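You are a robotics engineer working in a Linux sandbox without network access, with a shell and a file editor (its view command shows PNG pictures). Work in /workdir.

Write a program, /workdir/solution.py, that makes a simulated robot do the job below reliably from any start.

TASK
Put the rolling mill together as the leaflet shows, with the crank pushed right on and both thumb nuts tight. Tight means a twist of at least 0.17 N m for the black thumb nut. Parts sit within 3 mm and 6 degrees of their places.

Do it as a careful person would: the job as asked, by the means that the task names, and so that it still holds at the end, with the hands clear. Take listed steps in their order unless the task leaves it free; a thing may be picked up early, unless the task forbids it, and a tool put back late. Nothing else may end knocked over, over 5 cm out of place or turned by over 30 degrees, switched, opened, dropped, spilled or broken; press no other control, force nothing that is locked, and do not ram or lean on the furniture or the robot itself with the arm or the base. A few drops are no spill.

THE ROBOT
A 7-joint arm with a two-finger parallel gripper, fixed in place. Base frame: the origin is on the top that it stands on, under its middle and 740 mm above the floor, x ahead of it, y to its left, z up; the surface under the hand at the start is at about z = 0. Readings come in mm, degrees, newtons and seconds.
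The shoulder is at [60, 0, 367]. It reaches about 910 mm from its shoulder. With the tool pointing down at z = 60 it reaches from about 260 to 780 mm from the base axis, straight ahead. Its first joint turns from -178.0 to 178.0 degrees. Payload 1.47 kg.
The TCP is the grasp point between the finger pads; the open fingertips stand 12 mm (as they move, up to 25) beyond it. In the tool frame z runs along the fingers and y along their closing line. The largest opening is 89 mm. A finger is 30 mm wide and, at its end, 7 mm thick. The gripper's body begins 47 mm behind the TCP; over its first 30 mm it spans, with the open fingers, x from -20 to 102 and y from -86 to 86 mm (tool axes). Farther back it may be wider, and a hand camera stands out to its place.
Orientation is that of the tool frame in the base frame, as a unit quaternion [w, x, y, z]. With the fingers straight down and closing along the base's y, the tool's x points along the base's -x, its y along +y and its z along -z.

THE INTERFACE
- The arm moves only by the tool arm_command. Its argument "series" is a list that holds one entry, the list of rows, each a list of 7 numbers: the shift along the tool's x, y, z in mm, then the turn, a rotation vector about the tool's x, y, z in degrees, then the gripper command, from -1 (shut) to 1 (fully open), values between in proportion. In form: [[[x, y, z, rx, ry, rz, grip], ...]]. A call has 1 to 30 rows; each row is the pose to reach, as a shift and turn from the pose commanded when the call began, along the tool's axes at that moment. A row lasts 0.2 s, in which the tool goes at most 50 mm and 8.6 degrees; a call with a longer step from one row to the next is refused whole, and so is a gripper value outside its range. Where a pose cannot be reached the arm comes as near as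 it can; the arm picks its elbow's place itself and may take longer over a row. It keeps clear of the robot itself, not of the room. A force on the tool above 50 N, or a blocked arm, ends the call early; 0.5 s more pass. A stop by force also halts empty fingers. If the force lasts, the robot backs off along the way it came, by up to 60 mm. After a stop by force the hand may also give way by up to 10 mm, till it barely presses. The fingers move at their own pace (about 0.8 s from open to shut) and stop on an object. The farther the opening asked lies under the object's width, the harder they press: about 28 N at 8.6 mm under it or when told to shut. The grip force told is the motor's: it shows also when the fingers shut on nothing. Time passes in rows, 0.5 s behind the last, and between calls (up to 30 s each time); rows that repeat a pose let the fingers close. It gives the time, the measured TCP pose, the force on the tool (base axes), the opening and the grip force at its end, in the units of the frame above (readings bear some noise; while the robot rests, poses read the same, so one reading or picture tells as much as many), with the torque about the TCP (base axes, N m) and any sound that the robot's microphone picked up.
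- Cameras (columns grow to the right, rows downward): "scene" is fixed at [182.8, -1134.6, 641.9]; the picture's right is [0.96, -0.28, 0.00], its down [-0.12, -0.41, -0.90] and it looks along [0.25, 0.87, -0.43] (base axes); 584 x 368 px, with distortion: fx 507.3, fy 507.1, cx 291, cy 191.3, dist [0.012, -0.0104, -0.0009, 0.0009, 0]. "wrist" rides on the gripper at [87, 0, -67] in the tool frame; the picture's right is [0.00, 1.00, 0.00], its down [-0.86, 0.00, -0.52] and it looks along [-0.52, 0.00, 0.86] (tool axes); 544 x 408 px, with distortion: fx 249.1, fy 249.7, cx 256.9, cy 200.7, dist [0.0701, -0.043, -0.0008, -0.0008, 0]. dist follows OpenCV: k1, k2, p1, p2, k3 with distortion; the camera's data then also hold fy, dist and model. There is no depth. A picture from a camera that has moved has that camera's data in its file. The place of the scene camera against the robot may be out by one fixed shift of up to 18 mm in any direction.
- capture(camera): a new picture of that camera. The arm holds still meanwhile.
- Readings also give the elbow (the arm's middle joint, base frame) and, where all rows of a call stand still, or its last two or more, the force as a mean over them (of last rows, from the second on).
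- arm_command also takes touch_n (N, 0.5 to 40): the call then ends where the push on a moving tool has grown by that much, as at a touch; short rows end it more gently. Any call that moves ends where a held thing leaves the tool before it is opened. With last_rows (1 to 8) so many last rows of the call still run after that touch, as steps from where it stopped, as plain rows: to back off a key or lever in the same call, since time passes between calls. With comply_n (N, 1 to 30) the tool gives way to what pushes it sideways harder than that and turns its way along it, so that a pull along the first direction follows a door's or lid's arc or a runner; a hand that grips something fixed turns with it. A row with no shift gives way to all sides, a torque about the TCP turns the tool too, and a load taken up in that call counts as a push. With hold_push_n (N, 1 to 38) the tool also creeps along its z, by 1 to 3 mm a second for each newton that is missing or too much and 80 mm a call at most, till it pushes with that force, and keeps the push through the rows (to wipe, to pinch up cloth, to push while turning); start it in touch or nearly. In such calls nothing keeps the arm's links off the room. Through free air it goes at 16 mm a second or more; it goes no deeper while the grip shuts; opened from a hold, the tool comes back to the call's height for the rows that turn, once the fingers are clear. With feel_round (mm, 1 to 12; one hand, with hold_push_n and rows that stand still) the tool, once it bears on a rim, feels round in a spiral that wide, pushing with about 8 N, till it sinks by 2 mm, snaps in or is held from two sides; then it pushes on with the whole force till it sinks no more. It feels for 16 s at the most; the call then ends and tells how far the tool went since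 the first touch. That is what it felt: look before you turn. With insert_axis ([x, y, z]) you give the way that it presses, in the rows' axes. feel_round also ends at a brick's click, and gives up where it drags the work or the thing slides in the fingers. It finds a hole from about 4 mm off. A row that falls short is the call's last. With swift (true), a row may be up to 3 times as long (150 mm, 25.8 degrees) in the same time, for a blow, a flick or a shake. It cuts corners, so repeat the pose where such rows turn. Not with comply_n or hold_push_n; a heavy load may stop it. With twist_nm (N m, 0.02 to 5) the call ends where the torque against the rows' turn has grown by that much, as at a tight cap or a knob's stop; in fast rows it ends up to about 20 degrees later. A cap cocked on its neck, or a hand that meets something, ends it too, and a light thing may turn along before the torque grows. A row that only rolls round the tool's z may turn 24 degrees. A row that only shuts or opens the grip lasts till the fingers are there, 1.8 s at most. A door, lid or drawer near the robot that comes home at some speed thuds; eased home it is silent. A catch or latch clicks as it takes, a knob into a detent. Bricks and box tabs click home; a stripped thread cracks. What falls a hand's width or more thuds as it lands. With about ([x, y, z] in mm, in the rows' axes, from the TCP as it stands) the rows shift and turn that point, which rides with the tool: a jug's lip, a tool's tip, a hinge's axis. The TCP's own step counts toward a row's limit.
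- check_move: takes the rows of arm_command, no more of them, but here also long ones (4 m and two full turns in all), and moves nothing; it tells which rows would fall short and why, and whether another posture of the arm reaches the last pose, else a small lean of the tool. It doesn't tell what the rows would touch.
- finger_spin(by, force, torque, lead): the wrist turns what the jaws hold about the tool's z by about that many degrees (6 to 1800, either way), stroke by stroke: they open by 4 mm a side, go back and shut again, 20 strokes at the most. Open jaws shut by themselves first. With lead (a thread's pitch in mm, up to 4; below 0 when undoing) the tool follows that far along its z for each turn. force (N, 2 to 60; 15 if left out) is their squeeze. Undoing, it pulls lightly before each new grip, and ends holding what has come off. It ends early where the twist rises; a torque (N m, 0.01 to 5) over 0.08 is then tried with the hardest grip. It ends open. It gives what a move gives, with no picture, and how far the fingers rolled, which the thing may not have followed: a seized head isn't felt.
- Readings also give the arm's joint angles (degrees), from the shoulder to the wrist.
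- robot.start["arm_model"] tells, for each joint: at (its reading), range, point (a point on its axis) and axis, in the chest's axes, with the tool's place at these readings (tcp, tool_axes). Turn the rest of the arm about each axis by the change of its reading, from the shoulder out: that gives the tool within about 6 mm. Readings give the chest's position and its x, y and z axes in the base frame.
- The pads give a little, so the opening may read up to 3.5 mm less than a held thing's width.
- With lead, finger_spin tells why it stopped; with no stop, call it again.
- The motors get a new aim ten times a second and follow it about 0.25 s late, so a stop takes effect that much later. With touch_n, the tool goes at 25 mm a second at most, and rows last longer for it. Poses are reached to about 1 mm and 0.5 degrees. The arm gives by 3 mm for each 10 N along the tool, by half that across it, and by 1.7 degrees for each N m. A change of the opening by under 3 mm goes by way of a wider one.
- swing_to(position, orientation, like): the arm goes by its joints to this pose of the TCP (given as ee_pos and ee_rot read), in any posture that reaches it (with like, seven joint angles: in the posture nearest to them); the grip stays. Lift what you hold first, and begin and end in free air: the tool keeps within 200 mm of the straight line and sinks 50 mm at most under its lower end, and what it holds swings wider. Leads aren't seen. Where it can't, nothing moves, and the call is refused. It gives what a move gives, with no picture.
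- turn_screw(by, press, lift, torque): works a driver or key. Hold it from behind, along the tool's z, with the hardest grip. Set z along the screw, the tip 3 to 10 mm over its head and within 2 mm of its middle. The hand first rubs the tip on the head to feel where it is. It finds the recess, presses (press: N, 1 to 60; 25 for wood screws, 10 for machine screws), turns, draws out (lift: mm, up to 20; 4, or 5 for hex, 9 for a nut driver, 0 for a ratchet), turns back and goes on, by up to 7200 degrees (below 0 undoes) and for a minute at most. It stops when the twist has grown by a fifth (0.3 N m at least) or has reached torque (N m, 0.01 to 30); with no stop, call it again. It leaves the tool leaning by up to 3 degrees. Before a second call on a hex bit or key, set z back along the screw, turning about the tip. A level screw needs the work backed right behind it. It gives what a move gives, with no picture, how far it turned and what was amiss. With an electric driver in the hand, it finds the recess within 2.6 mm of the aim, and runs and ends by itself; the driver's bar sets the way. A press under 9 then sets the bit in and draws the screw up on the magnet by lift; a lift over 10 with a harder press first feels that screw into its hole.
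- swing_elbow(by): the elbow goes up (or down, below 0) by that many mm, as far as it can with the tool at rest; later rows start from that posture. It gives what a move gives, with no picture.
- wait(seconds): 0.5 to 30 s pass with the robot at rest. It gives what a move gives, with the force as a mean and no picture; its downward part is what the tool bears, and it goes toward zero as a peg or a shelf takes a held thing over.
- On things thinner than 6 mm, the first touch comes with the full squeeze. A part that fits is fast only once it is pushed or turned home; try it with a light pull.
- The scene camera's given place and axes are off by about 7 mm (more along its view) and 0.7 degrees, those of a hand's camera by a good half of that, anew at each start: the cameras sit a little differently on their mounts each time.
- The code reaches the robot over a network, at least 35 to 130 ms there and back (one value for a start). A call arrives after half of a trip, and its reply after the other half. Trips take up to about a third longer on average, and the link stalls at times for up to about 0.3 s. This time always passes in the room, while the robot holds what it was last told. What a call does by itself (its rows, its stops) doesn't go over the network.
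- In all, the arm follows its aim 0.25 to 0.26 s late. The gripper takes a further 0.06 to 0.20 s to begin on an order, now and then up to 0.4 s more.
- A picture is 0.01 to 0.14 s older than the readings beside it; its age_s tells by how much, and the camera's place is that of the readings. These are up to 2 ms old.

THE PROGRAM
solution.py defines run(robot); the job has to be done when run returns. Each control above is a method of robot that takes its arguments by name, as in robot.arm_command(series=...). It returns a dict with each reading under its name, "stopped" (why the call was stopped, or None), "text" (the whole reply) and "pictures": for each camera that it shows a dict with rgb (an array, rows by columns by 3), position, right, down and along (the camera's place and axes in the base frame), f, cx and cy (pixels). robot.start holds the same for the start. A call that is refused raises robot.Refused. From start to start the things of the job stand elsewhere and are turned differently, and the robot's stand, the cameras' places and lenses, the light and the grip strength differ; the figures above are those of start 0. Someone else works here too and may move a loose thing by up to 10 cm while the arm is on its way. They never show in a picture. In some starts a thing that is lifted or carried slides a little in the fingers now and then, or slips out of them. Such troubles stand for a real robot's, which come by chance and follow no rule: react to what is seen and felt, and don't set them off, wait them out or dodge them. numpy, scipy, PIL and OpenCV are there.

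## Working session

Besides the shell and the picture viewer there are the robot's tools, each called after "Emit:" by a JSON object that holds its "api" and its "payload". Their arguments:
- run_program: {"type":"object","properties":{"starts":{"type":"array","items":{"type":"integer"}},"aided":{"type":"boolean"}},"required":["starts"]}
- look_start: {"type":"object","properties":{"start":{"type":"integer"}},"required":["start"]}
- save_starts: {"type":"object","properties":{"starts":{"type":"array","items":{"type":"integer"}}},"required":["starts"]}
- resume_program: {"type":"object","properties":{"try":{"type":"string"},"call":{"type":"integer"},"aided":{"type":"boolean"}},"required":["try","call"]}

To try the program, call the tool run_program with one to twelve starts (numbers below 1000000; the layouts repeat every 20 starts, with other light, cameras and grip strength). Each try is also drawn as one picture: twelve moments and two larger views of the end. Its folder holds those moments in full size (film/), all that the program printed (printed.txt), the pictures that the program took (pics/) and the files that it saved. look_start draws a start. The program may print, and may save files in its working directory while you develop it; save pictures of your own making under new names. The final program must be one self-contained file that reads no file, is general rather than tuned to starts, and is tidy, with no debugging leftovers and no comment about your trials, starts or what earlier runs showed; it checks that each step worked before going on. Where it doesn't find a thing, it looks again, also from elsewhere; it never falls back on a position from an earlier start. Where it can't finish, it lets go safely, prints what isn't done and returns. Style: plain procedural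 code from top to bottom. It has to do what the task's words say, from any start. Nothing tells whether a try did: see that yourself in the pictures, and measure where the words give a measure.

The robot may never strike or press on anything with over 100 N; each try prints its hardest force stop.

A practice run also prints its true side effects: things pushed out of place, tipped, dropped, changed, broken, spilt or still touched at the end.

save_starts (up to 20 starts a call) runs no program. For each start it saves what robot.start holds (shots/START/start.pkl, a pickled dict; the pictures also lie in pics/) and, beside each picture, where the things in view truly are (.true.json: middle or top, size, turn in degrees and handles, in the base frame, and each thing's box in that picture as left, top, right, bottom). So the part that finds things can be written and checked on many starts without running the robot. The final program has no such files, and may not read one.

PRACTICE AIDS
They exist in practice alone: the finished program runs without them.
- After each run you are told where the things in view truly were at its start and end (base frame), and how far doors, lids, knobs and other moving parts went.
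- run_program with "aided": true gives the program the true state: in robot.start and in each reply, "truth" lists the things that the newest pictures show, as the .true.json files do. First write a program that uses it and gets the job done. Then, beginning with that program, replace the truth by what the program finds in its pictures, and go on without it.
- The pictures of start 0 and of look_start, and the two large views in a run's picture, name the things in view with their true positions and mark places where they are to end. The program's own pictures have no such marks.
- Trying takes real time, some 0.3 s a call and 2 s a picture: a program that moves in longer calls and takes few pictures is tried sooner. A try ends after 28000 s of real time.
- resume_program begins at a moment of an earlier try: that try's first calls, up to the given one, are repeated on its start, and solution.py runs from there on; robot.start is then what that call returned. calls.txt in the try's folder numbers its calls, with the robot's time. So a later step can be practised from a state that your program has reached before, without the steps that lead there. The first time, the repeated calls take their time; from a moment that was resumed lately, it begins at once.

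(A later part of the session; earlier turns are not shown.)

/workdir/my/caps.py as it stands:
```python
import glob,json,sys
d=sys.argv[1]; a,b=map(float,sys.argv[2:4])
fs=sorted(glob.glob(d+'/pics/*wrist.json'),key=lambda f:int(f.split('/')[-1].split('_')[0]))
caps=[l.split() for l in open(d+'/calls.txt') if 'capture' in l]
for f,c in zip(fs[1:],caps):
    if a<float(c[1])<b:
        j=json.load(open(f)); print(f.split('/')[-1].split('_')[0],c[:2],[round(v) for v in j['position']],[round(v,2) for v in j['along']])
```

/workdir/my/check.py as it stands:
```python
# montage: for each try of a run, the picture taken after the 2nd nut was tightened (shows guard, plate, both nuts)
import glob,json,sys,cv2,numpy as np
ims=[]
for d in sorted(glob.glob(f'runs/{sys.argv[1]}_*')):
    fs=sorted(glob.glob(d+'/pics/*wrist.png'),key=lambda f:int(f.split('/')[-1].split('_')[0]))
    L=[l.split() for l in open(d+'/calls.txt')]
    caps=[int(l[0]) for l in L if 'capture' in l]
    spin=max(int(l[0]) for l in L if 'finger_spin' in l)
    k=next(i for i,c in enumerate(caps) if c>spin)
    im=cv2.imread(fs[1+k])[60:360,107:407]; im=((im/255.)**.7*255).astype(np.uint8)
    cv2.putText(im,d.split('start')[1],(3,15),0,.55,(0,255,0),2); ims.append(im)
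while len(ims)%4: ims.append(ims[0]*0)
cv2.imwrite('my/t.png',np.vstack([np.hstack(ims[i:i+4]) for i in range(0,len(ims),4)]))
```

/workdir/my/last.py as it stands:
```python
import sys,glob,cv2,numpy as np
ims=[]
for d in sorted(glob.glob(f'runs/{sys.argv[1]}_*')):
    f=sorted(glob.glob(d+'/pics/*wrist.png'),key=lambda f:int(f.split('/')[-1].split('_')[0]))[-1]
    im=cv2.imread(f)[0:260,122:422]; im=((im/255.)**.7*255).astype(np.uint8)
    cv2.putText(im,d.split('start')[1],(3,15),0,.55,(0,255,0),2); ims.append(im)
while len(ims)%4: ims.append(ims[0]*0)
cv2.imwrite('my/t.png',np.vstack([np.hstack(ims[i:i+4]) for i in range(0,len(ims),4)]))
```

```bash
cd /workdir; python3 my/check.py 050; cp my/t.png my/t1.png; python3 my/last.py 050; python3 -c "
import cv2,numpy as np
cv2.imwrite('my/t.png',np.vstack([cv2.imread('my/t1.png'),cv2.imread('my/t.png')]))"
```

```text
(no output)
```

View /workdir/my/t.png

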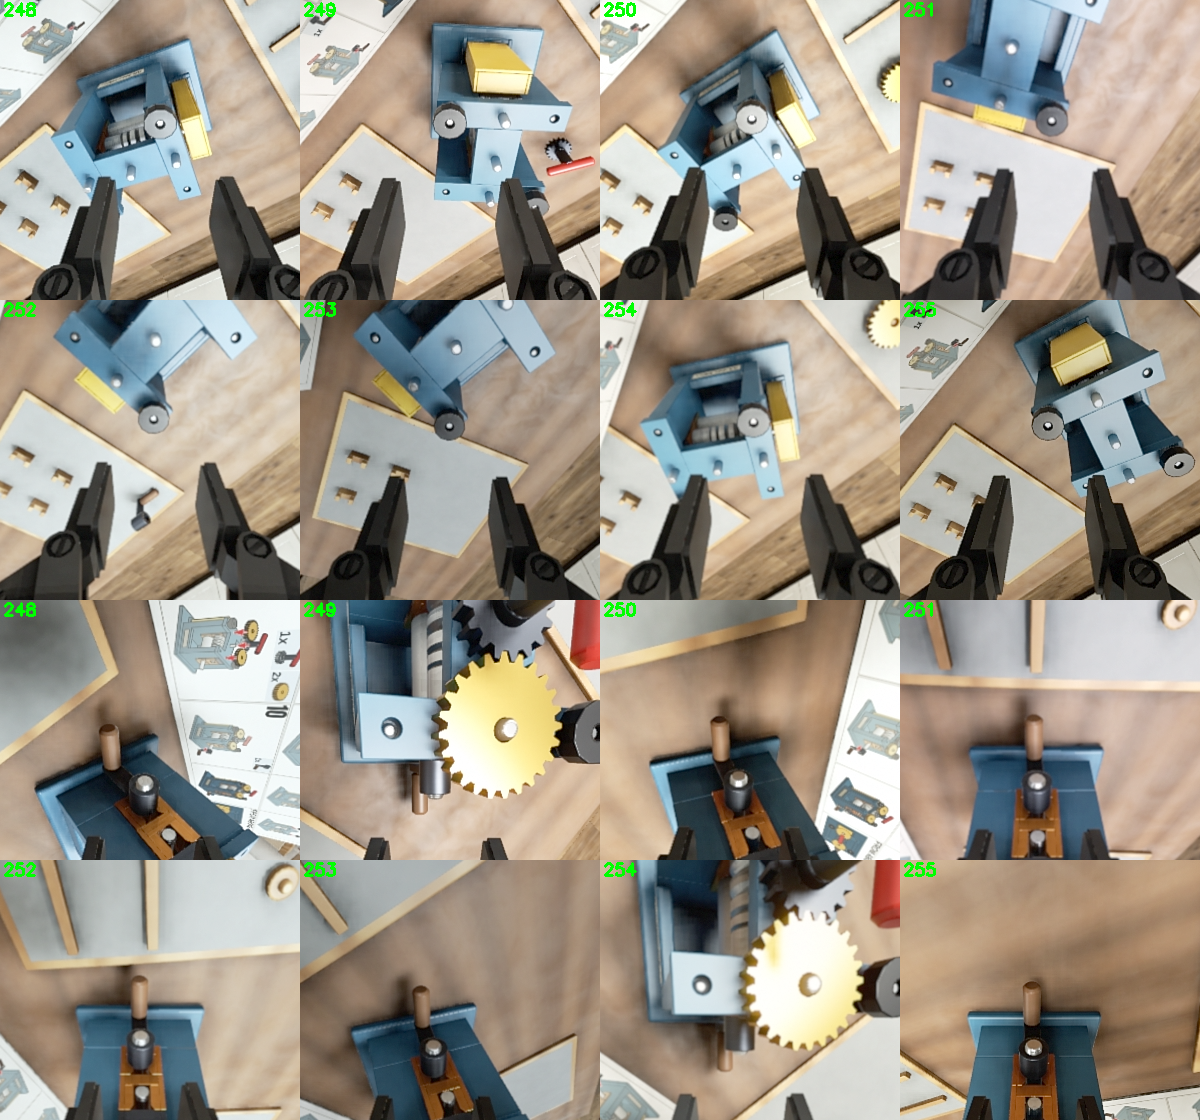

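```bash
cd /workdir && cmp solution.py my/final_049.py && sed -n 1,70p solution.py && grep -n "#" solution.py | cut -c1-190 && grep -n "open(\|import \|pickle\|truth\|print(" solution.py | cut -c1-160; awk '{ if (length($0)>m) m=length($0) } END {print m}' solution.py; tail -22 solution.py
```

```text
"""Put the rolling mill together as its leaflet shows.

Lengths are in mm and angles in degrees. A pose is a 4x4 matrix. Every part is
a small model of convex solids; its pose is measured by laying the model's
edges over pictures of the hand camera.
"""
import functools
import itertools

import cv2
import numpy as np
from scipy import ndimage
from scipy.spatial import ConvexHull, KDTree
from scipy.spatial.transform import Rotation


# ---------------------------------------------------------------- geometry

X, Y, Z = np.eye(3)
inverse = np.linalg.inv


def unit(v):
    v = np.asarray(v, float)
    return v / (np.linalg.norm(v, axis=-1, keepdims=True) + 1e-12)


def shift(x=0.0, y=0.0, z=0.0):
    pose = np.eye(4)
    pose[:3, 3] = x, y, z
    return pose


def turn(vector):
    pose = np.eye(4)
    pose[:3, :3] = Rotation.from_rotvec(vector, degrees=True).as_matrix()
    return pose


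def carry(pose, points):
    return np.asarray(points, float) @ pose[:3, :3].T + pose[:3, 3]


def turn_of(pose):
    return Rotation.from_matrix(pose[:3, :3]).as_rotvec(degrees=True)


def angle_between(a, b):
    return np.degrees(np.arccos(np.clip(unit(a) @ unit(b), -1, 1)))


def part_of(step, share):
    return shift(*step[:3, 3] * share) @ turn(turn_of(step) * share)


def differ(a, b):
    """Distance and angle between two poses."""
    return np.linalg.norm(a[:3, 3] - b[:3, 3]), np.linalg.norm(turn_of(inverse(a) @ b))


# ------------------------------------------------------------------ solids

def loft(rings):
    """A convex solid through parallel rings of corners: its faces and edges."""
    rings = np.array(rings, float)
    n = rings.shape[1]
    middle = rings.mean((0, 1))
    following = np.roll(rings, -1, 1)
    sides = unit(np.cross(following[1:] - rings[:-1], rings[1:] - following[:-1]))
    sides *= np.sign(np.sum(sides * (rings[:-1] - middle), -1, keepdims=True))
17:# ---------------------------------------------------------------- geometry
61:# ------------------------------------------------------------------ solids
181:# ------------------------------------------------------------------- parts
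290:# ---------------------------------------------------------------- pictures
368:# ---------------------------------------------------------------- matching
568:# ----------------------------------------------------------------- finding
820:# --------------------------------------------------------------------- arm
1133:# ----------------------------------------------------------------- looking
1188:# ------------------------------------------------------------------ grasps
1190:# Where a part can be pinched: middle, closing line, width, and how much less it is liked.
1206:# Where that middle lies on the pads: how far from their end, how far aside, and how much less it is liked.
1346:# ---------------------------------------------------------------- handling
1596:# --------------------------------------------------------------- the steps
1911:# The wrist is wound back beforehand, so that its strokes of half a turn stay clear of its stop.
7:import functools
8:import itertools
10:import cv2
11:import numpy as np
12:from scipy import ndimage
13:from scipy.spatial import ConvexHull, KDTree
14:from scipy.spatial.transform import Rotation
1907:            print(f"{step['kind']}: {trouble}")
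1954:            print(f"nut: {trouble}")
2028:            print(trouble)
2045:        print(f"Not done: {', '.join(step['kind'] for step in left)} ({trouble})")
160
            action()
            return True
        except now["mishaps"] as trouble:
            print(trouble)
    return False


def run(robot):
    begin(robot)
    left = list(STEPS)
    try:
        if not insist(survey):
            raise Trouble("the table couldn't be made out")
        insist(make_room)
        while left:
            part = fit(left[0])
            if part["kind"] == "nut":
                tighten(part, left[0])
            left.pop(0)
    except Trouble as trouble:
        print(f"Not done: {', '.join(step['kind'] for step in left)} ({trouble})")
    insist(withdraw)
```

Emit:
{"api": "run_program", "payload": {"starts": [256,257,258,259,260,262,265,270]}}

```text
start 256: the program ran to its end; ended at 1323 s after 669 calls; force stops 0; side effects: none; picture: runs/051_start256/film.png
truly, at the start (base frame, mm): rolling mill frame middle [488.0, -32.0, 74.0], turned 147.0 degrees; bronze bearing block middle [605.0, -85.0, 16.0], turned 57.0 degrees; bronze bearing block middle [274.0, -435.0, 16.0], turned -138.0 degrees; bronze bearing block middle [282.0, -397.0, 12.0], turned 30.0 degrees; bronze bearing block middle [668.0, -64.0, 16.0], turned 32.0 degrees; long shaft roller middle [249.0, -119.0, 28.0], turned 45.0 degrees; steel pressure block middle [304.0, -20.0, 14.0], turned 77.0 degrees; grooved roller middle [285.0, -175.0, 28.0], turned 45.0 degrees; steel pressure block middle [453.0, -274.0, 11.0], turned -8.0 degrees; yellow gear guard middle [155.0, -224.0, 14.0], turned 59.0 degrees; mill top plate middle [562.0, 153.0, 28.0], turned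 -76.0 degrees; brass adjusting gear middle [661.0, 74.0, 21.0], turned 45.0 degrees; brass adjusting gear middle [721.0, 134.0, 21.0], turned 45.0 degrees; red adjusting handle middle [790.0, 16.0, 26.0], turned 176.0 degrees; rolling mill crank middle [715.0, 291.0, 37.0], turned 115.0 degrees; black thumb nut middle [720.0, -48.0, 8.0], turned 106.0 degrees
truly, at the end (base frame, mm): rolling mill frame middle [488.0, -32.0, 74.0], turned 147.0 degrees; bronze bearing block middle [442.0, -3.0, 66.0], turned 147.0 degrees; bronze bearing block middle [509.0, -46.0, 97.0], turned -33.0 degrees; bronze bearing block middle [442.0, -3.0, 97.0], turned -33.0 degrees; bronze bearing block middle [509.0, -46.0, 66.0], turned 147.0 degrees; long shaft roller middle [468.0, -20.0, 66.0], turned 148.0 degrees; steel pressure block middle [509.0, -46.0, 118.0], turned 147.0 degrees; grooved roller middle [480.0, -27.0, 97.0], turned 148.0 degrees; steel pressure block middle [442.0, -3.0, 118.0], turned 147.0 degrees; yellow gear guard middle [527.0, -59.0, 66.0], turned 146.0 degrees; mill top plate middle [475.0, -25.0, 138.0], turned 147.0 degrees; brass adjusting gear middle [509.0, -47.0, 141.0], turned -63.0 degrees; brass adjusting gear middle [442.0, -3.0, 141.0], turned -48.0 degrees; red adjusting handle middle [475.0, -25.0, 162.0], turned 147.0 degrees; rolling mill crank middle [411.0, 16.0, 47.0], turned 148.0 degrees; black thumb nut middle [420.0, -36.0, 143.0], turned 127.0 degrees
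grooved roller: it slipped in the fingers or out of them
guard: it has turned in the fingers
plate: it slipped in the fingers or out of them
plate: it slipped in the fingers or out of them
plate: it slipped in the fingers or out of them
gear: it slipped in the fingers or out of them
crank: it slipped in the fingers or out of them

start 257: the program ran to its end; ended at 1119 s after 525 calls; force stops 0; side effects: none; picture: runs/051_start257/film.png
truly, at the start (base frame, mm): rolling mill frame middle [483.0, 56.0, 74.0], turned -149.0 degrees; bronze bearing block middle [414.0, -230.0, 24.0], turned -75.0 degrees; bronze bearing block middle [531.0, -195.0, 21.0], turned -136.0 degrees; bronze bearing block middle [347.0, 10.0, 24.0], turned 121.0 degrees; bronze bearing block middle [570.0, -54.0, 16.0], turned -38.0 degrees; long shaft roller middle [281.0, -90.0, 28.0], turned 46.0 degrees; steel pressure block middle [363.0, -395.0, 6.0], turned 88.0 degrees; grooved roller middle [317.0, -145.0, 28.0], turned 46.0 degrees; steel pressure block middle [423.0, -345.0, 6.0], turned 105.0 degrees; yellow gear guard middle [585.0, -114.0, 54.0], turned 42.0 degrees; mill top plate middle [646.0, 337.0, 19.0], turned 134.0 degrees; brass adjusting gear middle [697.0, 110.0, 21.0], turned 45.0 degrees; brass adjusting gear middle [757.0, 170.0, 21.0], turned 45.0 degrees; red adjusting handle middle [634.0, -16.0, 26.0], turned -47.0 degrees; rolling mill crank middle [813.0, 354.0, 9.0], turned 93.0 degrees; black thumb nut middle [830.0, 66.0, 8.0], turned -176.0 degrees
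truly, at the end (base frame, mm): rolling mill frame middle [483.0, 56.0, 74.0], turned -149.0 degrees; bronze bearing block middle [437.0, 28.0, 66.0], turned -149.0 degrees; bronze bearing block middle [436.0, 28.0, 97.0], turned -149.0 degrees; bronze bearing block middle [505.0, 69.0, 97.0], turned -149.0 degrees; bronze bearing block middle [505.0, 69.0, 66.0], turned 31.0 degrees; long shaft roller middle [465.0, 45.0, 66.0], turned -149.0 degrees; steel pressure block middle [436.0, 28.0, 118.0], turned 30.0 degrees; grooved roller middle [476.0, 52.0, 97.0], turned -149.0 degrees; yellow gear guard middle [525.0, 81.0, 66.0], turned -149.0 degrees; mill top plate middle [471.0, 49.0, 138.0], turned -149.0 degrees; brass adjusting gear middle [506.0, 69.0, 141.0], turned 16.0 degrees; brass adjusting gear middle [437.0, 28.0, 141.0], turned 16.0 degrees; red adjusting handle middle [471.0, 49.0, 162.0], turned 30.0 degrees; rolling mill crank middle [405.0, 9.0, 47.0], turned -149.0 degrees; black thumb nut middle [456.0, -6.0, 143.0], turned -130.0 degrees; black thumb nut middle [484.0, 103.0, 143.0], turned -51.0 degrees
grooved roller: it slipped in the fingers or out of them
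grooved roller: it slipped in the fingers or out of them

start 258: the simulator could not run this start; take another

start 259: the program ran to its end; ended at 1227 s after 595 calls; force stops 0; side effects: none; picture: runs/051_start259/film.png
truly, at the start (base frame, mm): rolling mill frame middle [509.0, 25.0, 74.0], turned 59.0 degrees; bronze bearing block middle [215.0, -229.0, 24.0], turned -23.0 degrees; bronze bearing block middle [361.0, 17.0, 12.0], turned 53.0 degrees; bronze bearing block middle [623.0, -57.0, 16.0], turned -160.0 degrees; bronze bearing block middle [564.0, -120.0, 16.0], turned -45.0 degrees; long shaft roller middle [232.0, -70.0, 28.0], turned 42.0 degrees; steel pressure block middle [406.0, -187.0, 14.0], turned -169.0 degrees; grooved roller middle [265.0, -128.0, 28.0], turned 42.0 degrees; steel pressure block middle [436.0, 138.0, 6.0], turned -151.0 degrees; yellow gear guard middle [525.0, -186.0, 54.0], turned 167.0 degrees; mill top plate middle [572.0, 251.0, 28.0], turned 46.0 degrees; brass adjusting gear middle [673.0, 156.0, 21.0], turned 45.0 degrees; brass adjusting gear middle [733.0, 217.0, 21.0], turned 45.0 degrees; red adjusting handle middle [855.0, 279.0, 34.0], turned -46.0 degrees; rolling mill crank middle [608.0, 410.0, 23.0], turned -93.0 degrees; black thumb nut middle [651.0, 51.0, 8.0], turned -173.0 degrees
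truly, at the end (base frame, mm): rolling mill frame middle [509.0, 25.0, 74.0], turned 59.0 degrees; long shaft roller middle [520.0, 43.0, 66.0], turned 59.0 degrees; steel pressure block middle [496.0, 3.0, 118.0], turned -121.0 degrees; yellow gear guard middle [484.0, -17.0, 66.0], turned 59.0 degrees; mill top plate middle [518.0, 38.0, 138.0], turned 59.0 degrees; brass adjusting gear middle [539.0, 72.0, 141.0], turned 44.0 degrees; brass adjusting gear middle [498.0, 4.0, 141.0], turned 30.0 degrees; red adjusting handle middle [518.0, 38.0, 162.0], turned 59.0 degrees; rolling mill crank middle [554.0, 103.0, 47.0], turned 59.0 degrees; black thumb nut middle [530.0, -18.0, 143.0], turned 130.0 degrees; black thumb nut middle [503.0, 92.0, 143.0], turned -36.0 degrees; rolling mill leaflet middle [303.0, 244.0, 133.0], turned 44.0 degrees
guard: it slipped in the fingers or out of them
plate: it slipped in the fingers or out of them

start 260: the program ran to its end; ended at 1269 s after 636 calls; force stops 0; side effects: none; picture: runs/051_start260/film.png
truly, at the start (base frame, mm): rolling mill frame middle [527.0, 38.0, 74.0], turned 48.0 degrees; bronze bearing block middle [308.0, -263.0, 24.0], turned -111.0 degrees; bronze bearing block middle [267.0, -351.0, 16.0], turned -9.0 degrees; bronze bearing block middle [424.0, 161.0, 16.0], turned -18.0 degrees; bronze bearing block middle [425.0, -71.0, 24.0], turned -41.0 degrees; long shaft roller middle [243.0, -50.0, 28.0], turned 46.0 degrees; steel pressure block middle [381.0, -180.0, 14.0], turned -39.0 degrees; grooved roller middle [280.0, -105.0, 28.0], turned 46.0 degrees; steel pressure block middle [336.0, 26.0, 14.0], turned 155.0 degrees; yellow gear guard middle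 [412.0, 77.0, 9.0], turned -15.0 degrees; mill top plate middle [525.0, 234.0, 26.0], turned 135.0 degrees; brass adjusting gear middle [646.0, 136.0, 21.0], turned 45.0 degrees; brass adjusting gear middle [706.0, 196.0, 21.0], turned 45.0 degrees; red adjusting handle middle [763.0, 405.0, 12.0], turned 142.0 degrees; rolling mill crank middle [768.0, 258.0, 37.0], turned 21.0 degrees; black thumb nut middle [638.0, -5.0, 8.0], turned -97.0 degrees
truly, at the end (base frame, mm): rolling mill frame middle [527.0, 38.0, 74.0], turned 48.0 degrees; long shaft roller middle [542.0, 55.0, 66.0], turned 49.0 degrees; steel pressure block middle [510.0, 21.0, 118.0], turned 48.0 degrees; yellow gear guard middle [494.0, 3.0, 66.0], turned 48.0 degrees; mill top plate middle [536.0, 50.0, 138.0], turned -132.0 degrees; brass adjusting gear middle [509.0, 20.0, 141.0], turned 19.0 degrees; brass adjusting gear middle [563.0, 79.0, 141.0], turned -26.0 degrees; red adjusting handle middle [536.0, 49.0, 162.0], turned -132.0 degrees; rolling mill crank middle [587.0, 107.0, 47.0], turned 49.0 degrees; black thumb nut middle [540.0, -7.0, 143.0], turned -125.0 degrees; black thumb nut middle [534.0, 106.0, 143.0], turned 131.0 degrees; rolling mill leaflet middle [307.0, 255.0, 133.0], turned 43.0 degrees; roller board middle [309.0, -124.0, 15.0], turned 46.0 degrees; gear board middle [677.0, 224.0, 40.0], turned 45.0 degrees
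bearing: the grasp missed
handle: the fingers met something
handle: it slipped in the fingers or out of them

start 262: the program ran to its end; ended at 920 s after 437 calls; force stops 0; side effects: none; picture: runs/051_start262/film.png
truly, at the start (base frame, mm): rolling mill frame middle [525.0, 56.0, 74.0], turned 48.0 degrees; bronze bearing block middle [586.0, -72.0, 16.0], turned -81.0 degrees; bronze bearing block middle [312.0, -230.0, 24.0], turned -97.0 degrees; bronze bearing block middle [398.0, -286.0, 24.0], turned -84.0 degrees; bronze bearing block middle [680.0, 73.0, 16.0], turned 156.0 degrees; long shaft roller middle [325.0, -66.0, 28.0], turned 45.0 degrees; steel pressure block middle [675.0, -7.0, 6.0], turned -172.0 degrees; grooved roller middle [361.0, -122.0, 28.0], turned 45.0 degrees; steel pressure block middle [220.0, -275.0, 6.0], turned 14.0 degrees; yellow gear guard middle [447.0, 125.0, 54.0], turned 129.0 degrees; mill top plate middle [639.0, 204.0, 28.0], turned -45.0 degrees; brass adjusting gear middle [729.0, 153.0, 21.0], turned 45.0 degrees; brass adjusting gear middle [790.0, 212.0, 21.0], turned 45.0 degrees; red adjusting handle middle [658.0, 365.0, 26.0], turned 129.0 degrees; rolling mill crank middle [844.0, 239.0, 37.0], turned 118.0 degrees; black thumb nut middle [764.0, 71.0, 16.0], turned -162.0 degrees
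truly, at the end (base frame, mm): rolling mill frame middle [525.0, 55.0, 74.0], turned 48.0 degrees; bronze bearing block middle [562.0, 96.0, 97.0], turned -132.0 degrees; bronze bearing block middle [562.0, 96.0, 66.0], turned 48.0 degrees; long shaft roller middle [541.0, 73.0, 66.0], turned 48.0 degrees; grooved roller middle [532.0, 62.0, 97.0], turned 48.0 degrees; steel pressure block middle [562.0, 96.0, 118.0], turned 48.0 degrees; yellow gear guard middle [493.0, 21.0, 66.0], turned 48.0 degrees; mill top plate middle [536.0, 67.0, 138.0], turned 48.0 degrees; brass adjusting gear middle [510.0, 37.0, 141.0], turned 34.0 degrees; brass adjusting gear middle [563.0, 96.0, 141.0], turned 18.0 degrees; red adjusting handle middle [536.0, 66.0, 162.0], turned -131.0 degrees; rolling mill crank middle [585.0, 123.0, 47.0], turned 48.0 degrees; black thumb nut middle [532.0, 123.0, 143.0], turned 157.0 degrees; black thumb nut middle [538.0, 10.0, 143.0], turned 128.0 degrees; rolling mill leaflet middle [356.0, 247.0, 133.0], turned 44.0 degrees; roller board middle [389.0, -142.0, 15.0], turned 45.0 degrees

start 265: the program ran to its end; ended at 794 s after 482 calls; force stops 0; side effects: mill guard on the floor; picture: runs/051_start265/film.png
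truly, at the start (base frame, mm): rolling mill frame middle [518.0, -30.0, 74.0], turned 64.0 degrees; bronze bearing block middle [447.0, -161.0, 20.0], turned -80.0 degrees; bronze bearing block middle [158.0, -225.0, 24.0], turned -61.0 degrees; bronze bearing block middle [238.0, -236.0, 24.0], turned -69.0 degrees; bronze bearing block middle [274.0, -342.0, 21.0], turned -145.0 degrees; long shaft roller middle [178.0, -76.0, 28.0], turned 45.0 degrees; steel pressure block middle [382.0, -238.0, 11.0], turned -97.0 degrees; grooved roller middle [214.0, -132.0, 28.0], turned 45.0 degrees; steel pressure block middle [325.0, -198.0, 14.0], turned -169.0 degrees; yellow gear guard middle [261.0, 52.0, 13.0], turned -160.0 degrees; mill top plate middle [405.0, 112.0, 12.0], turned 136.0 degrees; brass adjusting gear middle [577.0, 154.0, 21.0], turned 35.0 degrees; brass adjusting gear middle [647.0, 203.0, 21.0], turned 35.0 degrees; red adjusting handle middle [650.0, 408.0, 34.0], turned 56.0 degrees; rolling mill crank middle [669.0, 317.0, 37.0], turned -168.0 degrees; black thumb nut middle [666.0, 91.0, 16.0], turned -9.0 degrees
truly, at the end (base frame, mm): rolling mill frame middle [518.0, -30.0, 74.0], turned 64.0 degrees; bronze bearing block middle [508.0, -53.0, 97.0], turned -116.0 degrees; bronze bearing block middle [543.0, 19.0, 66.0], turned 63.0 degrees; bronze bearing block middle [507.0, -53.0, 66.0], turned -116.0 degrees; bronze bearing block middle [543.0, 19.0, 97.0], turned -117.0 degrees; long shaft roller middle [529.0, -10.0, 66.0], turned 64.0 degrees; steel pressure block middle [507.0, -53.0, 118.0], turned -116.0 degrees; grooved roller middle [523.0, -22.0, 97.0], turned 64.0 degrees; steel pressure block middle [542.0, 19.0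, 118.0], turned -117.0 degrees; mill top plate middle [405.0, 112.0, 12.0], turned 136.0 degrees; brass adjusting gear middle [577.0, 154.0, 21.0], turned 35.0 degrees; brass adjusting gear middle [647.0, 203.0, 21.0], turned 35.0 degrees; red adjusting handle middle [650.0, 408.0, 34.0], turned 56.0 degrees; rolling mill crank middle [669.0, 317.0, 37.0], turned -168.0 degrees; black thumb nut middle [666.0, 91.0, 16.0], turned -9.0 degrees; black thumb nut middle [734.0, 138.0, 16.0], turned 16.0 degrees
long roller: it slipped in the fingers or out of them
guard: it slipped in the fingers or out of them
guard: it slipped in the fingers or out of them
Not done: guard, plate, nut, nut, gear, gear, handle, crank (the guard couldn't be fitted)

start 270: the program ran to its end; ended at 1244 s after 581 calls; force stops 0; side effects: none; picture: runs/051_start270/film.png
truly, at the start (base frame, mm): rolling mill frame middle [442.0, 138.0, 74.0], turned -142.0 degrees; bronze bearing block middle [445.0, -178.0, 19.0], turned 175.0 degrees; bronze bearing block middle [268.0, 80.0, 24.0], turned -22.0 degrees; bronze bearing block middle [610.0, 70.0, 16.0], turned -131.0 degrees; bronze bearing block middle [508.0, 54.0, 16.0], turned 151.0 degrees; long shaft roller middle [219.0, -30.0, 28.0], turned 45.0 degrees; steel pressure block middle [325.0, 4.0, 14.0], turned -3.0 degrees; grooved roller middle [255.0, -86.0, 28.0], turned 45.0 degrees; steel pressure block middle [444.0, -15.0, 6.0], turned -179.0 degrees; yellow gear guard middle [254.0, -254.0, 62.0], turned -56.0 degrees; mill top plate middle [562.0, 287.0, 28.0], turned 43.0 degrees; brass adjusting gear middle [620.0, 191.0, 21.0], turned 43.0 degrees; brass adjusting gear middle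 [682.0, 249.0, 21.0], turned 43.0 degrees; red adjusting handle middle [763.0, 320.0, 34.0], turned 75.0 degrees; rolling mill crank middle [665.0, 363.0, 37.0], turned 171.0 degrees; black thumb nut middle [674.0, 67.0, 12.0], turned -142.0 degrees
truly, at the end (base frame, mm): rolling mill frame middle [442.0, 138.0, 74.0], turned -142.0 degrees; bronze bearing block middle [462.0, 154.0, 97.0], turned -141.0 degrees; bronze bearing block middle [399.0, 104.0, 66.0], turned 38.0 degrees; bronze bearing block middle [462.0, 154.0, 66.0], turned -142.0 degrees; bronze bearing block middle [399.0, 104.0, 97.0], turned 39.0 degrees; long shaft roller middle [425.0, 124.0, 66.0], turned -142.0 degrees; steel pressure block middle [400.0, 104.0, 118.0], turned -142.0 degrees; grooved roller middle [434.0, 132.0, 97.0], turned -141.0 degrees; yellow gear guard middle [479.0, 167.0, 66.0], turned -142.0 degrees; mill top plate middle [432.0, 128.0, 138.0], turned 38.0 degrees; brass adjusting gear middle [464.0, 153.0, 141.0], turned 7.0 degrees; brass adjusting gear middle [401.0, 104.0, 141.0], turned -7.0 degrees; red adjusting handle middle [432.0, 129.0, 162.0], turned -141.0 degrees; rolling mill crank middle [371.0, 81.0, 47.0], turned -142.0 degrees; black thumb nut middle [437.0, 185.0, 143.0], turned -13.0 degrees; black thumb nut middle [424.0, 72.0, 143.0], turned -83.0 degrees
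gear: it slipped in the fingers or out of them
```

```bash
cd /workdir; cmp solution.py my/final_049.py; cat runs/051_start265/printed.txt; ls runs | grep ^051; sed -n 270,400p runs/051_start265/calls.txt | awk '{printf "%s:%s:%s ", $1,$2,substr($4,1,5)}'; echo; python3 my/caps.py runs/051_start265 430 640
```

```text
long roller: it slipped in the fingers or out of them
guard: it slipped in the fingers or out of them
guard: it slipped in the fingers or out of them
Not done: guard, plate, nut, nut, gear, gear, handle, crank (the guard couldn't be fitted)
051_start256
051_start257
051_start259
051_start260
051_start262
051_start265
051_start270
270:464.3:arm_c 271:467.2:swing 272:467.4:captu 273:468.6:arm_c 274:472.3:arm_c 275:474.1:arm_c 276:474.2:captu 277:475.5:arm_c 278:477.0:swing 279:478.1:swing 280:479.3:swing 281:481.3:swing 282:482.2:arm_c 283:483.9:arm_c 284:486.2:swing 285:486.3:captu 286:488.3:swing 287:488.4:captu 288:490.7:swing 289:490.9:captu 290:493.6:swing 291:494.4:arm_c 292:494.6:captu 293:506.4:swing 294:506.5:captu 295:508.1:swing 296:508.2:captu 297:512.3:arm_c 298:515.7:swing 299:516.8:arm_c 300:516.9:captu 301:518.2:arm_c 302:521.6:arm_c 303:523.4:arm_c 304:523.5:captu 305:525.0:arm_c 306:526.8:swing 307:528.3:swing 308:529.7:swing 309:531.2:swing 310:532.8:swing 311:532.9:captu 312:534.3:arm_c 313:537.2:arm_c 314:538.5:arm_c 315:540.1:arm_c 316:541.4:arm_c 317:542.5:swing 318:542.6:captu 319:543.6:arm_c 320:546.3:swing 321:546.5:captu 322:549.8:arm_c 323:550.9:swing 324:551.0:captu 325:552.3:arm_c 326:555.8:arm_c 327:557.5:arm_c 328:557.6:captu 329:558.9:arm_c 330:560.1:swing 331:560.9:arm_c 332:562.7:arm_c 333:563.8:swing 334:563.9:captu 335:566.4:swing 336:566.5:captu 337:569.1:swing 338:569.2:captu 339:572.6:swing 340:575.9:swing 341:576.1:captu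 342:586.6:swing 343:586.8:captu 344:588.9:swing 345:589.0:captu 346:590.4:swing 347:590.5:captu 348:592.6:swing 349:592.7:captu 350:594.1:swing 351:594.2:captu 352:596.3:swing 353:596.5:captu 354:597.9:swing 355:598.0:captu 356:606.4:swing 357:609.3:swing 358:611.5:arm_c 359:611.7:captu 360:613.6:arm_c 361:616.3:swing 362:618.2:swing 363:620.2:arm_c 364:620.4:captu 365:623.8:swing 366:623.9:captu 367:625.0:arm_c 368:627.8:swing 369:628.0:captu 370:629.8:swing 371:629.9:captu 372:633.3:swing 373:636.5:swing 374:636.6:captu 375:640.9:swing 376:644.6:swing 377:646.2:arm_c 378:646.3:captu 379:649.9:swing 380:650.0:captu 381:654.8:arm_c 382:657.3:swing 383:658.5:arm_c 384:658.6:captu 385:660.7:swing 386:660.8:captu 387:663.9:swing 388:664.0:captu 389:666.3:swing 390:666.4:captu 391:669.1:arm_c 392:671.2:swing 393:674.0:swing 394:674.1:captu 395:676.1:swing 396:676.2:captu 397:677.4:swing 398:677.5:captu 399:679.5:swing 400:679.6:captu 
292 ['257', '430.2'] [626, -22, 260] [-0.46, 0.23, -0.86]
298 ['263', '448.2'] [625, -25, 284] [-0.46, 0.25, -0.85]
303 ['267', '452.6'] [417, 9, 162] [-0.71, 0.19, -0.68]
305 ['269', '454.1'] [376, 168, 163] [-0.52, -0.52, -0.68]
308 ['272', '467.4'] [308, 14, 174] [-0.33, 0.43, -0.84]
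313 ['276', '474.2'] [294, 8, 99] [-0.33, 0.43, -0.84]
322 ['285', '486.3'] [347, -305, 223] [-0.12, 0.72, -0.68]
324 ['287', '488.4'] [460, -71, 273] [-0.51, -0.08, -0.86]
326 ['289', '490.9'] [280, 104, 360] [0.08, -0.51, -0.86]
329 ['292', '494.6'] [208, -181, 282] [0.36, 0.3, -0.88]
332 ['294', '506.5'] [251, -195, 212] [0.19, 0.43, -0.88]
334 ['296', '508.2'] [354, -182, 212] [-0.28, 0.37, -0.89]
338 ['300', '516.9'] [390, 72, 91] [-0.46, -0.82, -0.33]
342 ['304', '523.5'] [362, 28, 35] [-0.45, -0.84, -0.32]
349 ['311', '532.9'] [269, -260, 269] [-0.16, -0.28, -0.95]
357 ['318', '542.6'] [303, -180, 257] [-0.19, -0.43, -0.88]
360 ['321', '546.5'] [214, -379, 252] [0.21, 0.47, -0.86]
363 ['324', '551.0'] [222, -342, 257] [0.26, 0.44, -0.86]
367 ['328', '557.6'] [222, -344, 181] [0.26, 0.45, -0.86]
374 ['334', '563.9'] [209, -408, 273] [0.2, 0.48, -0.86]
376 ['336', '566.5'] [406, -326, 273] [-0.48, 0.2, -0.86]
378 ['338', '569.2'] [324, -130, 274] [-0.19, -0.47, -0.86]
381 ['341', '576.1'] [128, -211, 272] [0.48, -0.2, -0.85]
383 ['343', '586.8'] [92, -379, 390] [0.49, 0.16, -0.85]
385 ['345', '589.0'] [249, -330, 390] [0.38, 0.35, -0.86]
387 ['347', '590.5'] [370, -219, 390] [0.19, 0.48, -0.86]
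390 ['349', '592.7'] [434, -68, 390] [-0.03, 0.51, -0.86]
392 ['351', '594.2'] [427, 97, 390] [-0.24, 0.46, -0.86]
394 ['353', '596.5'] [352, 243, 390] [-0.41, 0.31, -0.86]
396 ['355', '598.0'] [222, 344, 390] [-0.5, 0.11, -0.86]
400 ['359', '611.7'] [515, -471, 208] [0.32, -0.34, -0.88]
405 ['364', '620.4'] [482, -572, 212] [0.46, 0.11, -0.88]
407 ['366', '623.9'] [452, -579, 282] [0.46, 0.11, -0.88]
411 ['369', '628.0'] [547, -401, 273] [0.13, -0.5, -0.85]
413 ['371', '629.9'] [642, -343, 223] [-0.21, -0.7, -0.68]
416 ['374', '636.6'] [439, -505, 273] [0.5, -0.15, -0.86]
```

View /workdir/runs/051_start265/film.png

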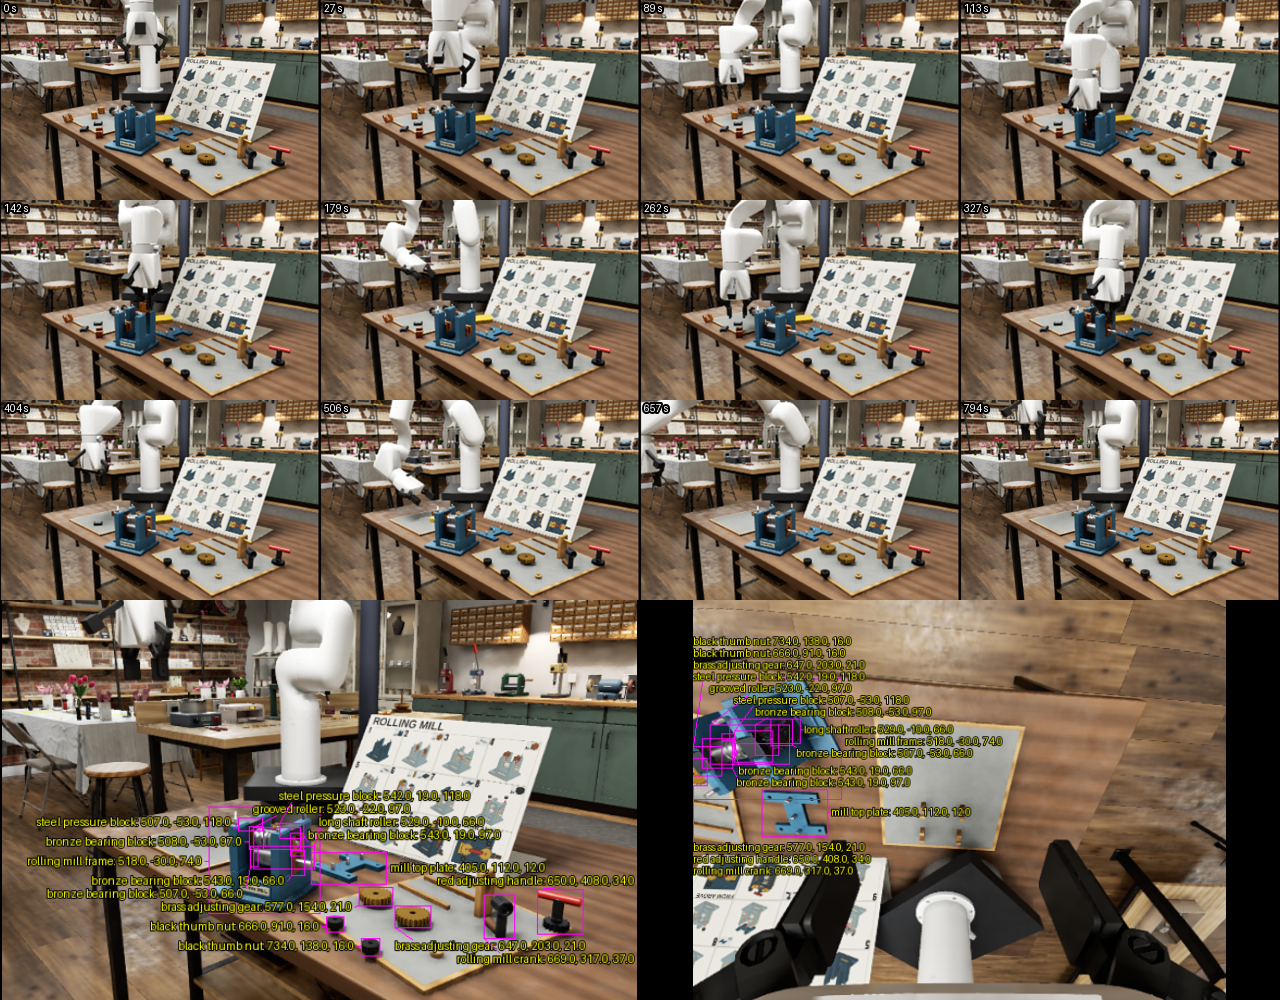

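```bash
cd /workdir && python3 my/show.py runs/051_start265 349,357,360,363,367,374,376,378,381 3 0.7; sed -n '/^def free_spots/,/^def hunt/p;/^def set_downs/,/^$/p' src/g_plan.py src/h_work.py | grep -v "#dev" | head -120; grep -n "^def " src/g_plan.py src/h_work.py
```

```text
def free_spots(part, count):
    """Level places on the table or a tray, in easy reach and far from all other things."""
    trays = [t for t in things if "tray" in t["kind"]]
    spots = np.array([upright_tool(now["ahead"] + azimuth, radius, 4, 0)[:3, 3]
                      for azimuth in range(-90, 91, 3) for radius in range(300, 601, 20)])
    on_tray = np.max([inside(t, spots) for t in trays], 0) > 0
    rim = np.min([np.abs((np.abs(carry(inverse(t["pose"]), spots)[:, :2]) - MODELS[t["kind"]]["half"][:2]).max(1)) for t in trays], 0)
    rim = np.where(on_tray, rim, np.minimum(rim, depth_within(trays + [known("frame")], spots)))
    clear = np.full(len(spots), 130.0)
    for thing in besides(part):
        skin = carry(thing["pose"], MODELS[thing["kind"]]["skin"])
        skin = skin[skin[:, 2] > 9]
        if len(skin):
            clear = np.minimum(clear, np.where(inside(thing, spots + 10 * Z) > 0, 0, KDTree(skin[:, :2]).query(spots[:, :2])[0]))
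    merits = np.minimum(clear, rim - MODELS[part["kind"]]["half"][:2].max() + 95) - np.abs(np.linalg.norm((spots - now["shoulder"])[:, :2], axis=1) - 430) / 5
    merits[rim < 25] = -np.inf
    chosen = []
    for _ in range(count):
        best = merits.argmax()
        chosen.append(np.r_[spots[best, :2], 8 * on_tray[best]])
        merits[np.linalg.norm(spots - spots[best], axis=1) < 70] = -np.inf
    return chosen


def resting_poses(part, attitudes):
    """Poses of a part on free spots, in each of the attitudes and turned every way."""
    model = MODELS[part["kind"]]
    return [shift(*spot) @ turn(Z * yaw) @ shift(*-carry(rest, model["middle"])[:2], -carry(rest, model["corners"])[:, 2].min()) @ rest
            for spot in free_spots(part, 2) for rest in attitudes for yaw in range(0, 360, 30)]


def set_downs(part, poses, choice=None):
def set_downs(part, poses, choice=None):
    """The table of grasps for setting a part down in one of the poses; upright is liked best."""
    """The table of grasps for setting a part down in one of the poses; upright is liked best."""
    table = holds_at(part["kind"], poses, LIFT, besides(part), choice, fall=0 if part["kind"] in TOP_HEAVY else 12)
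    table = holds_at(part["kind"], poses, LIFT, besides(part), choice, fall=0 if part["kind"] in TOP_HEAVY else 12)
    for name in ("costs", "guesses"):
    for name in ("costs", "guesses"):
        table[name] += [angle_between(pose[:3, 2], Z) / 3 for pose in poses]
        table[name] += [angle_between(pose[:3, 2], Z) / 3 for pose in poses]
    return table
    return table
src/g_plan.py:27:def make_choice(kind, tools, widths, costs, rough=False):
src/g_plan.py:37:def grasps(kind):
src/g_plan.py:50:def one_grasp(tool, width):
src/g_plan.py:54:def rough_grasps(part):
src/g_plan.py:72:def like_poses(kind, pose):
src/g_plan.py:78:def holds_at(kind, poses, way, others, choice=None, fall=0):
src/g_plan.py:104:def cramped(least):
src/g_plan.py:108:def sift_holds(table, elsewhere):
src/g_plan.py:119:def try_hold(table, row, column):
src/g_plan.py:141:def choose_grasp(*tables):
src/h_work.py:10:def besides(part):
src/h_work.py:14:def screens_for(part):
src/h_work.py:19:def feel_toward(goal, outward, marks, force, beyond=5):
src/h_work.py:34:def set_fingers(opening):
src/h_work.py:38:def rested(kind, pose):
src/h_work.py:54:def adopt(kind, place, views, reach, closely, hints, leans=(18,)):
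src/h_work.py:73:def examine(part):
src/h_work.py:90:def hunt(kind, place, hints=()):
src/h_work.py:101:def confirm(part, picture):
src/h_work.py:118:def fit_in_hand(picture, pose, play):
src/h_work.py:127:def measure_grip(picture):
src/h_work.py:148:def reach_for(part, hold):
src/h_work.py:163:def pick(part, hold):
src/h_work.py:185:def draw_back():
src/h_work.py:191:def let_go(hold):
src/h_work.py:201:def present_grasp():
src/h_work.py:205:def put_down(poses=()):
src/h_work.py:227:def free_spots(part, count):
src/h_work.py:251:def resting_poses(part, attitudes):
src/h_work.py:258:def set_downs(part, poses, choice=None):
```

View /workdir/my/t.png

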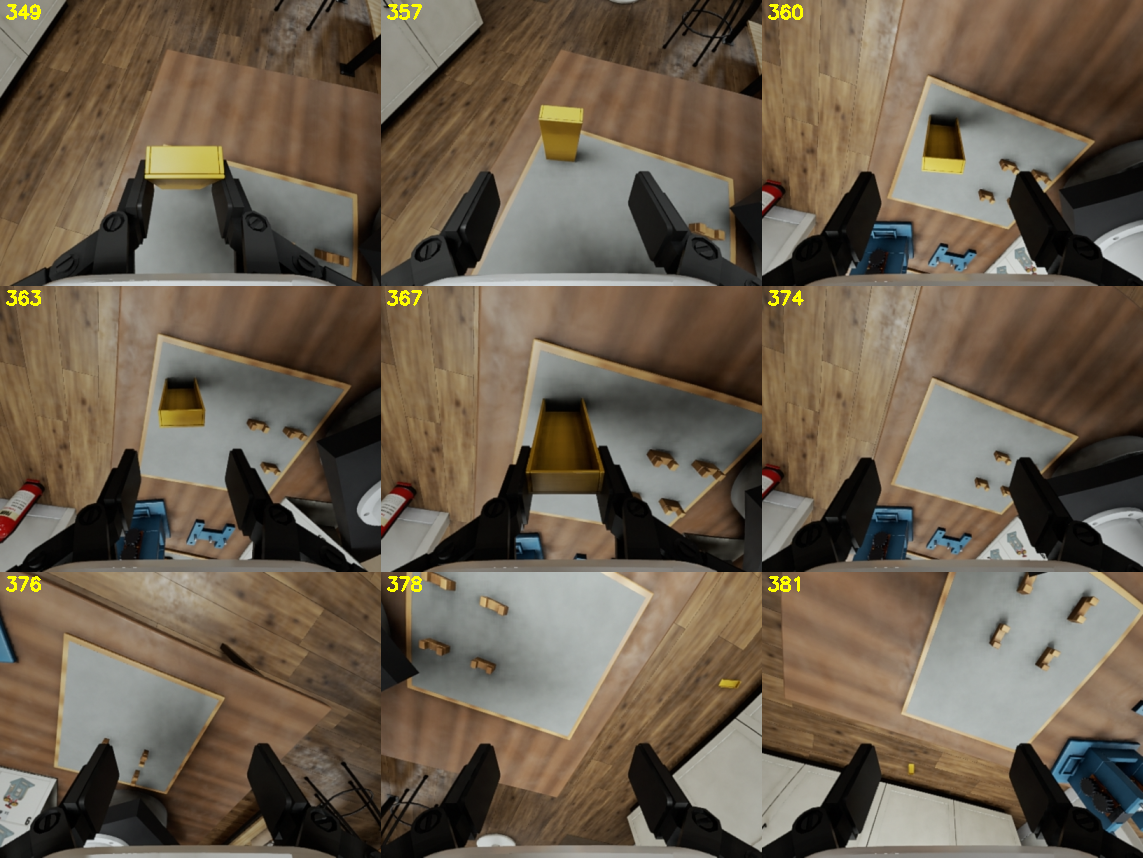

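```bash
cd /workdir && sed -i "s/    spin=max(int(l\[0\]) for l in L if 'finger_spin' in l)/    spin=max([int(l[0]) for l in L if 'finger_spin' in l],default=0)\n    if not spin: continue/" my/check.py && python3 my/check.py 051 && cp my/t.png my/t1.png && python3 my/last.py 051 && python3 -c "
import cv2,numpy as np
cv2.imwrite('my/t.png',np.vstack([cv2.imread('my/t1.png'),cv2.imread('my/t.png')]))"; for d in runs/049_* runs/050_* runs/051_*; do cmp -s $d/solution.py solution.py || echo "DIFFERS $d"; echo "$d slips $(grep -c slipped $d/printed.txt) notdone $(grep -c 'Not done' $d/printed.txt)"; done | awk '{print; s+=$3; n+=($3>0)} END {print "slips",s,"in",n,"tries"}'; cat runs/049_*/printed.txt runs/050_*/printed.txt runs/051_*/printed.txt | sed 's/^[^:]*: //' | sort | uniq -c
```

```text
runs/049_start240 slips 4 notdone 0
runs/049_start241 slips 0 notdone 0
runs/049_start242 slips 0 notdone 0
runs/049_start243 slips 2 notdone 0
runs/049_start244 slips 0 notdone 0
runs/049_start245 slips 0 notdone 0
runs/049_start246 slips 0 notdone 0
runs/049_start247 slips 0 notdone 0
runs/050_start248 slips 0 notdone 0
runs/050_start249 slips 1 notdone 0
runs/050_start250 slips 3 notdone 0
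runs/050_start251 slips 8 notdone 0
runs/050_start252 slips 0 notdone 0
runs/050_start253 slips 0 notdone 0
runs/050_start254 slips 0 notdone 0
runs/050_start255 slips 0 notdone 0
runs/051_start256 slips 6 notdone 0
runs/051_start257 slips 2 notdone 0
runs/051_start259 slips 2 notdone 0
runs/051_start260 slips 1 notdone 0
runs/051_start262 slips 0 notdone 0
runs/051_start265 slips 3 notdone 1
runs/051_start270 slips 1 notdone 0
slips 33 in 11 tries
      1 guard, plate, nut, nut, gear, gear, handle, crank (the guard couldn't be fitted)
      3 it doesn't lie as it seemed to
      7 it has turned in the fingers
     33 it slipped in the fingers or out of them
      1 it won't go in
      1 the fingers met something
      4 the grasp missed
```

View /workdir/my/t.png

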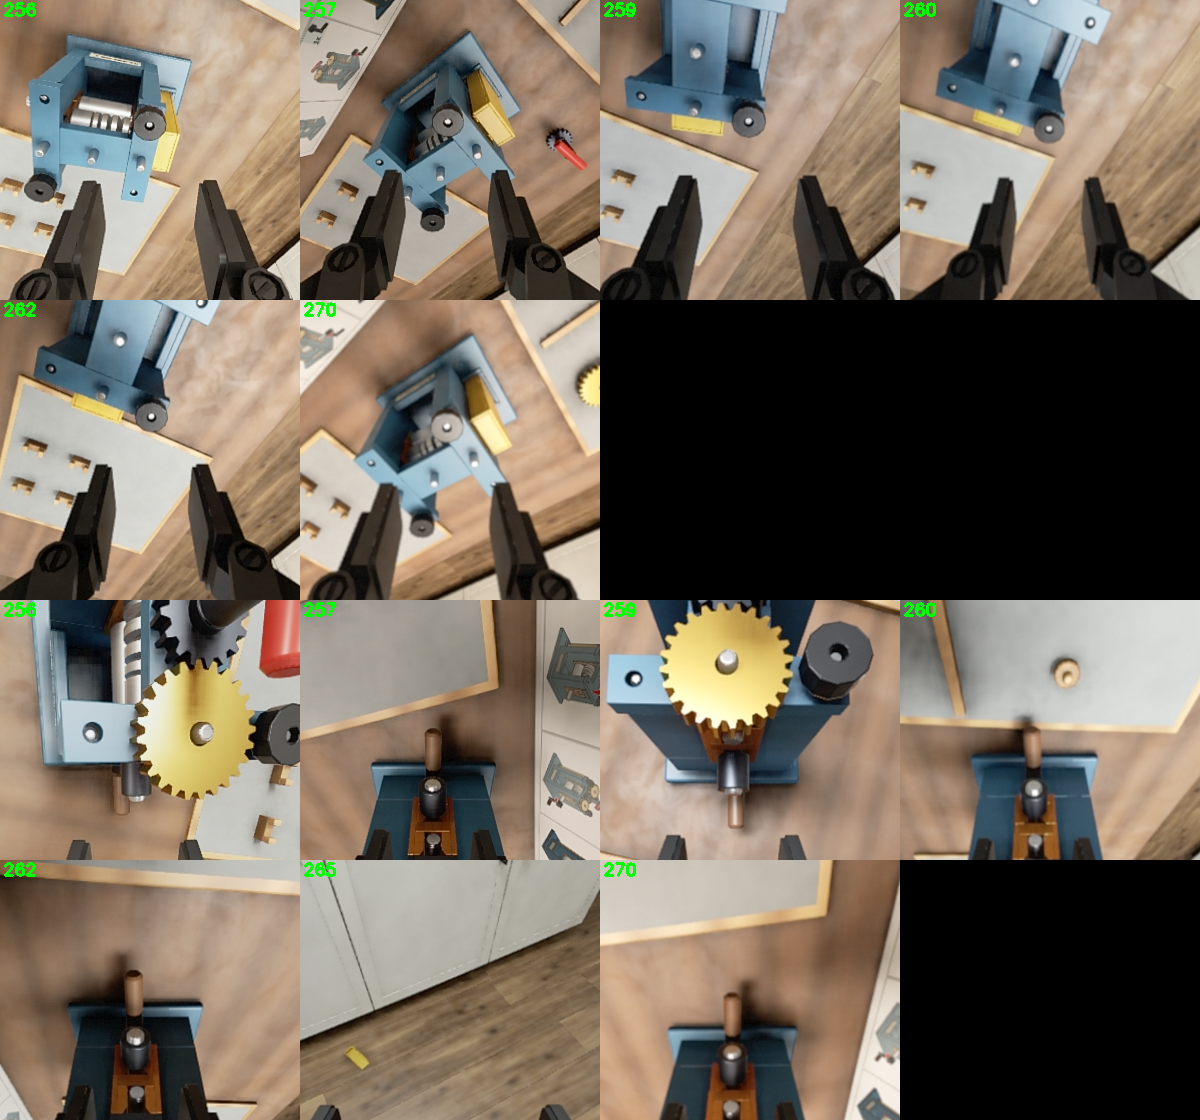

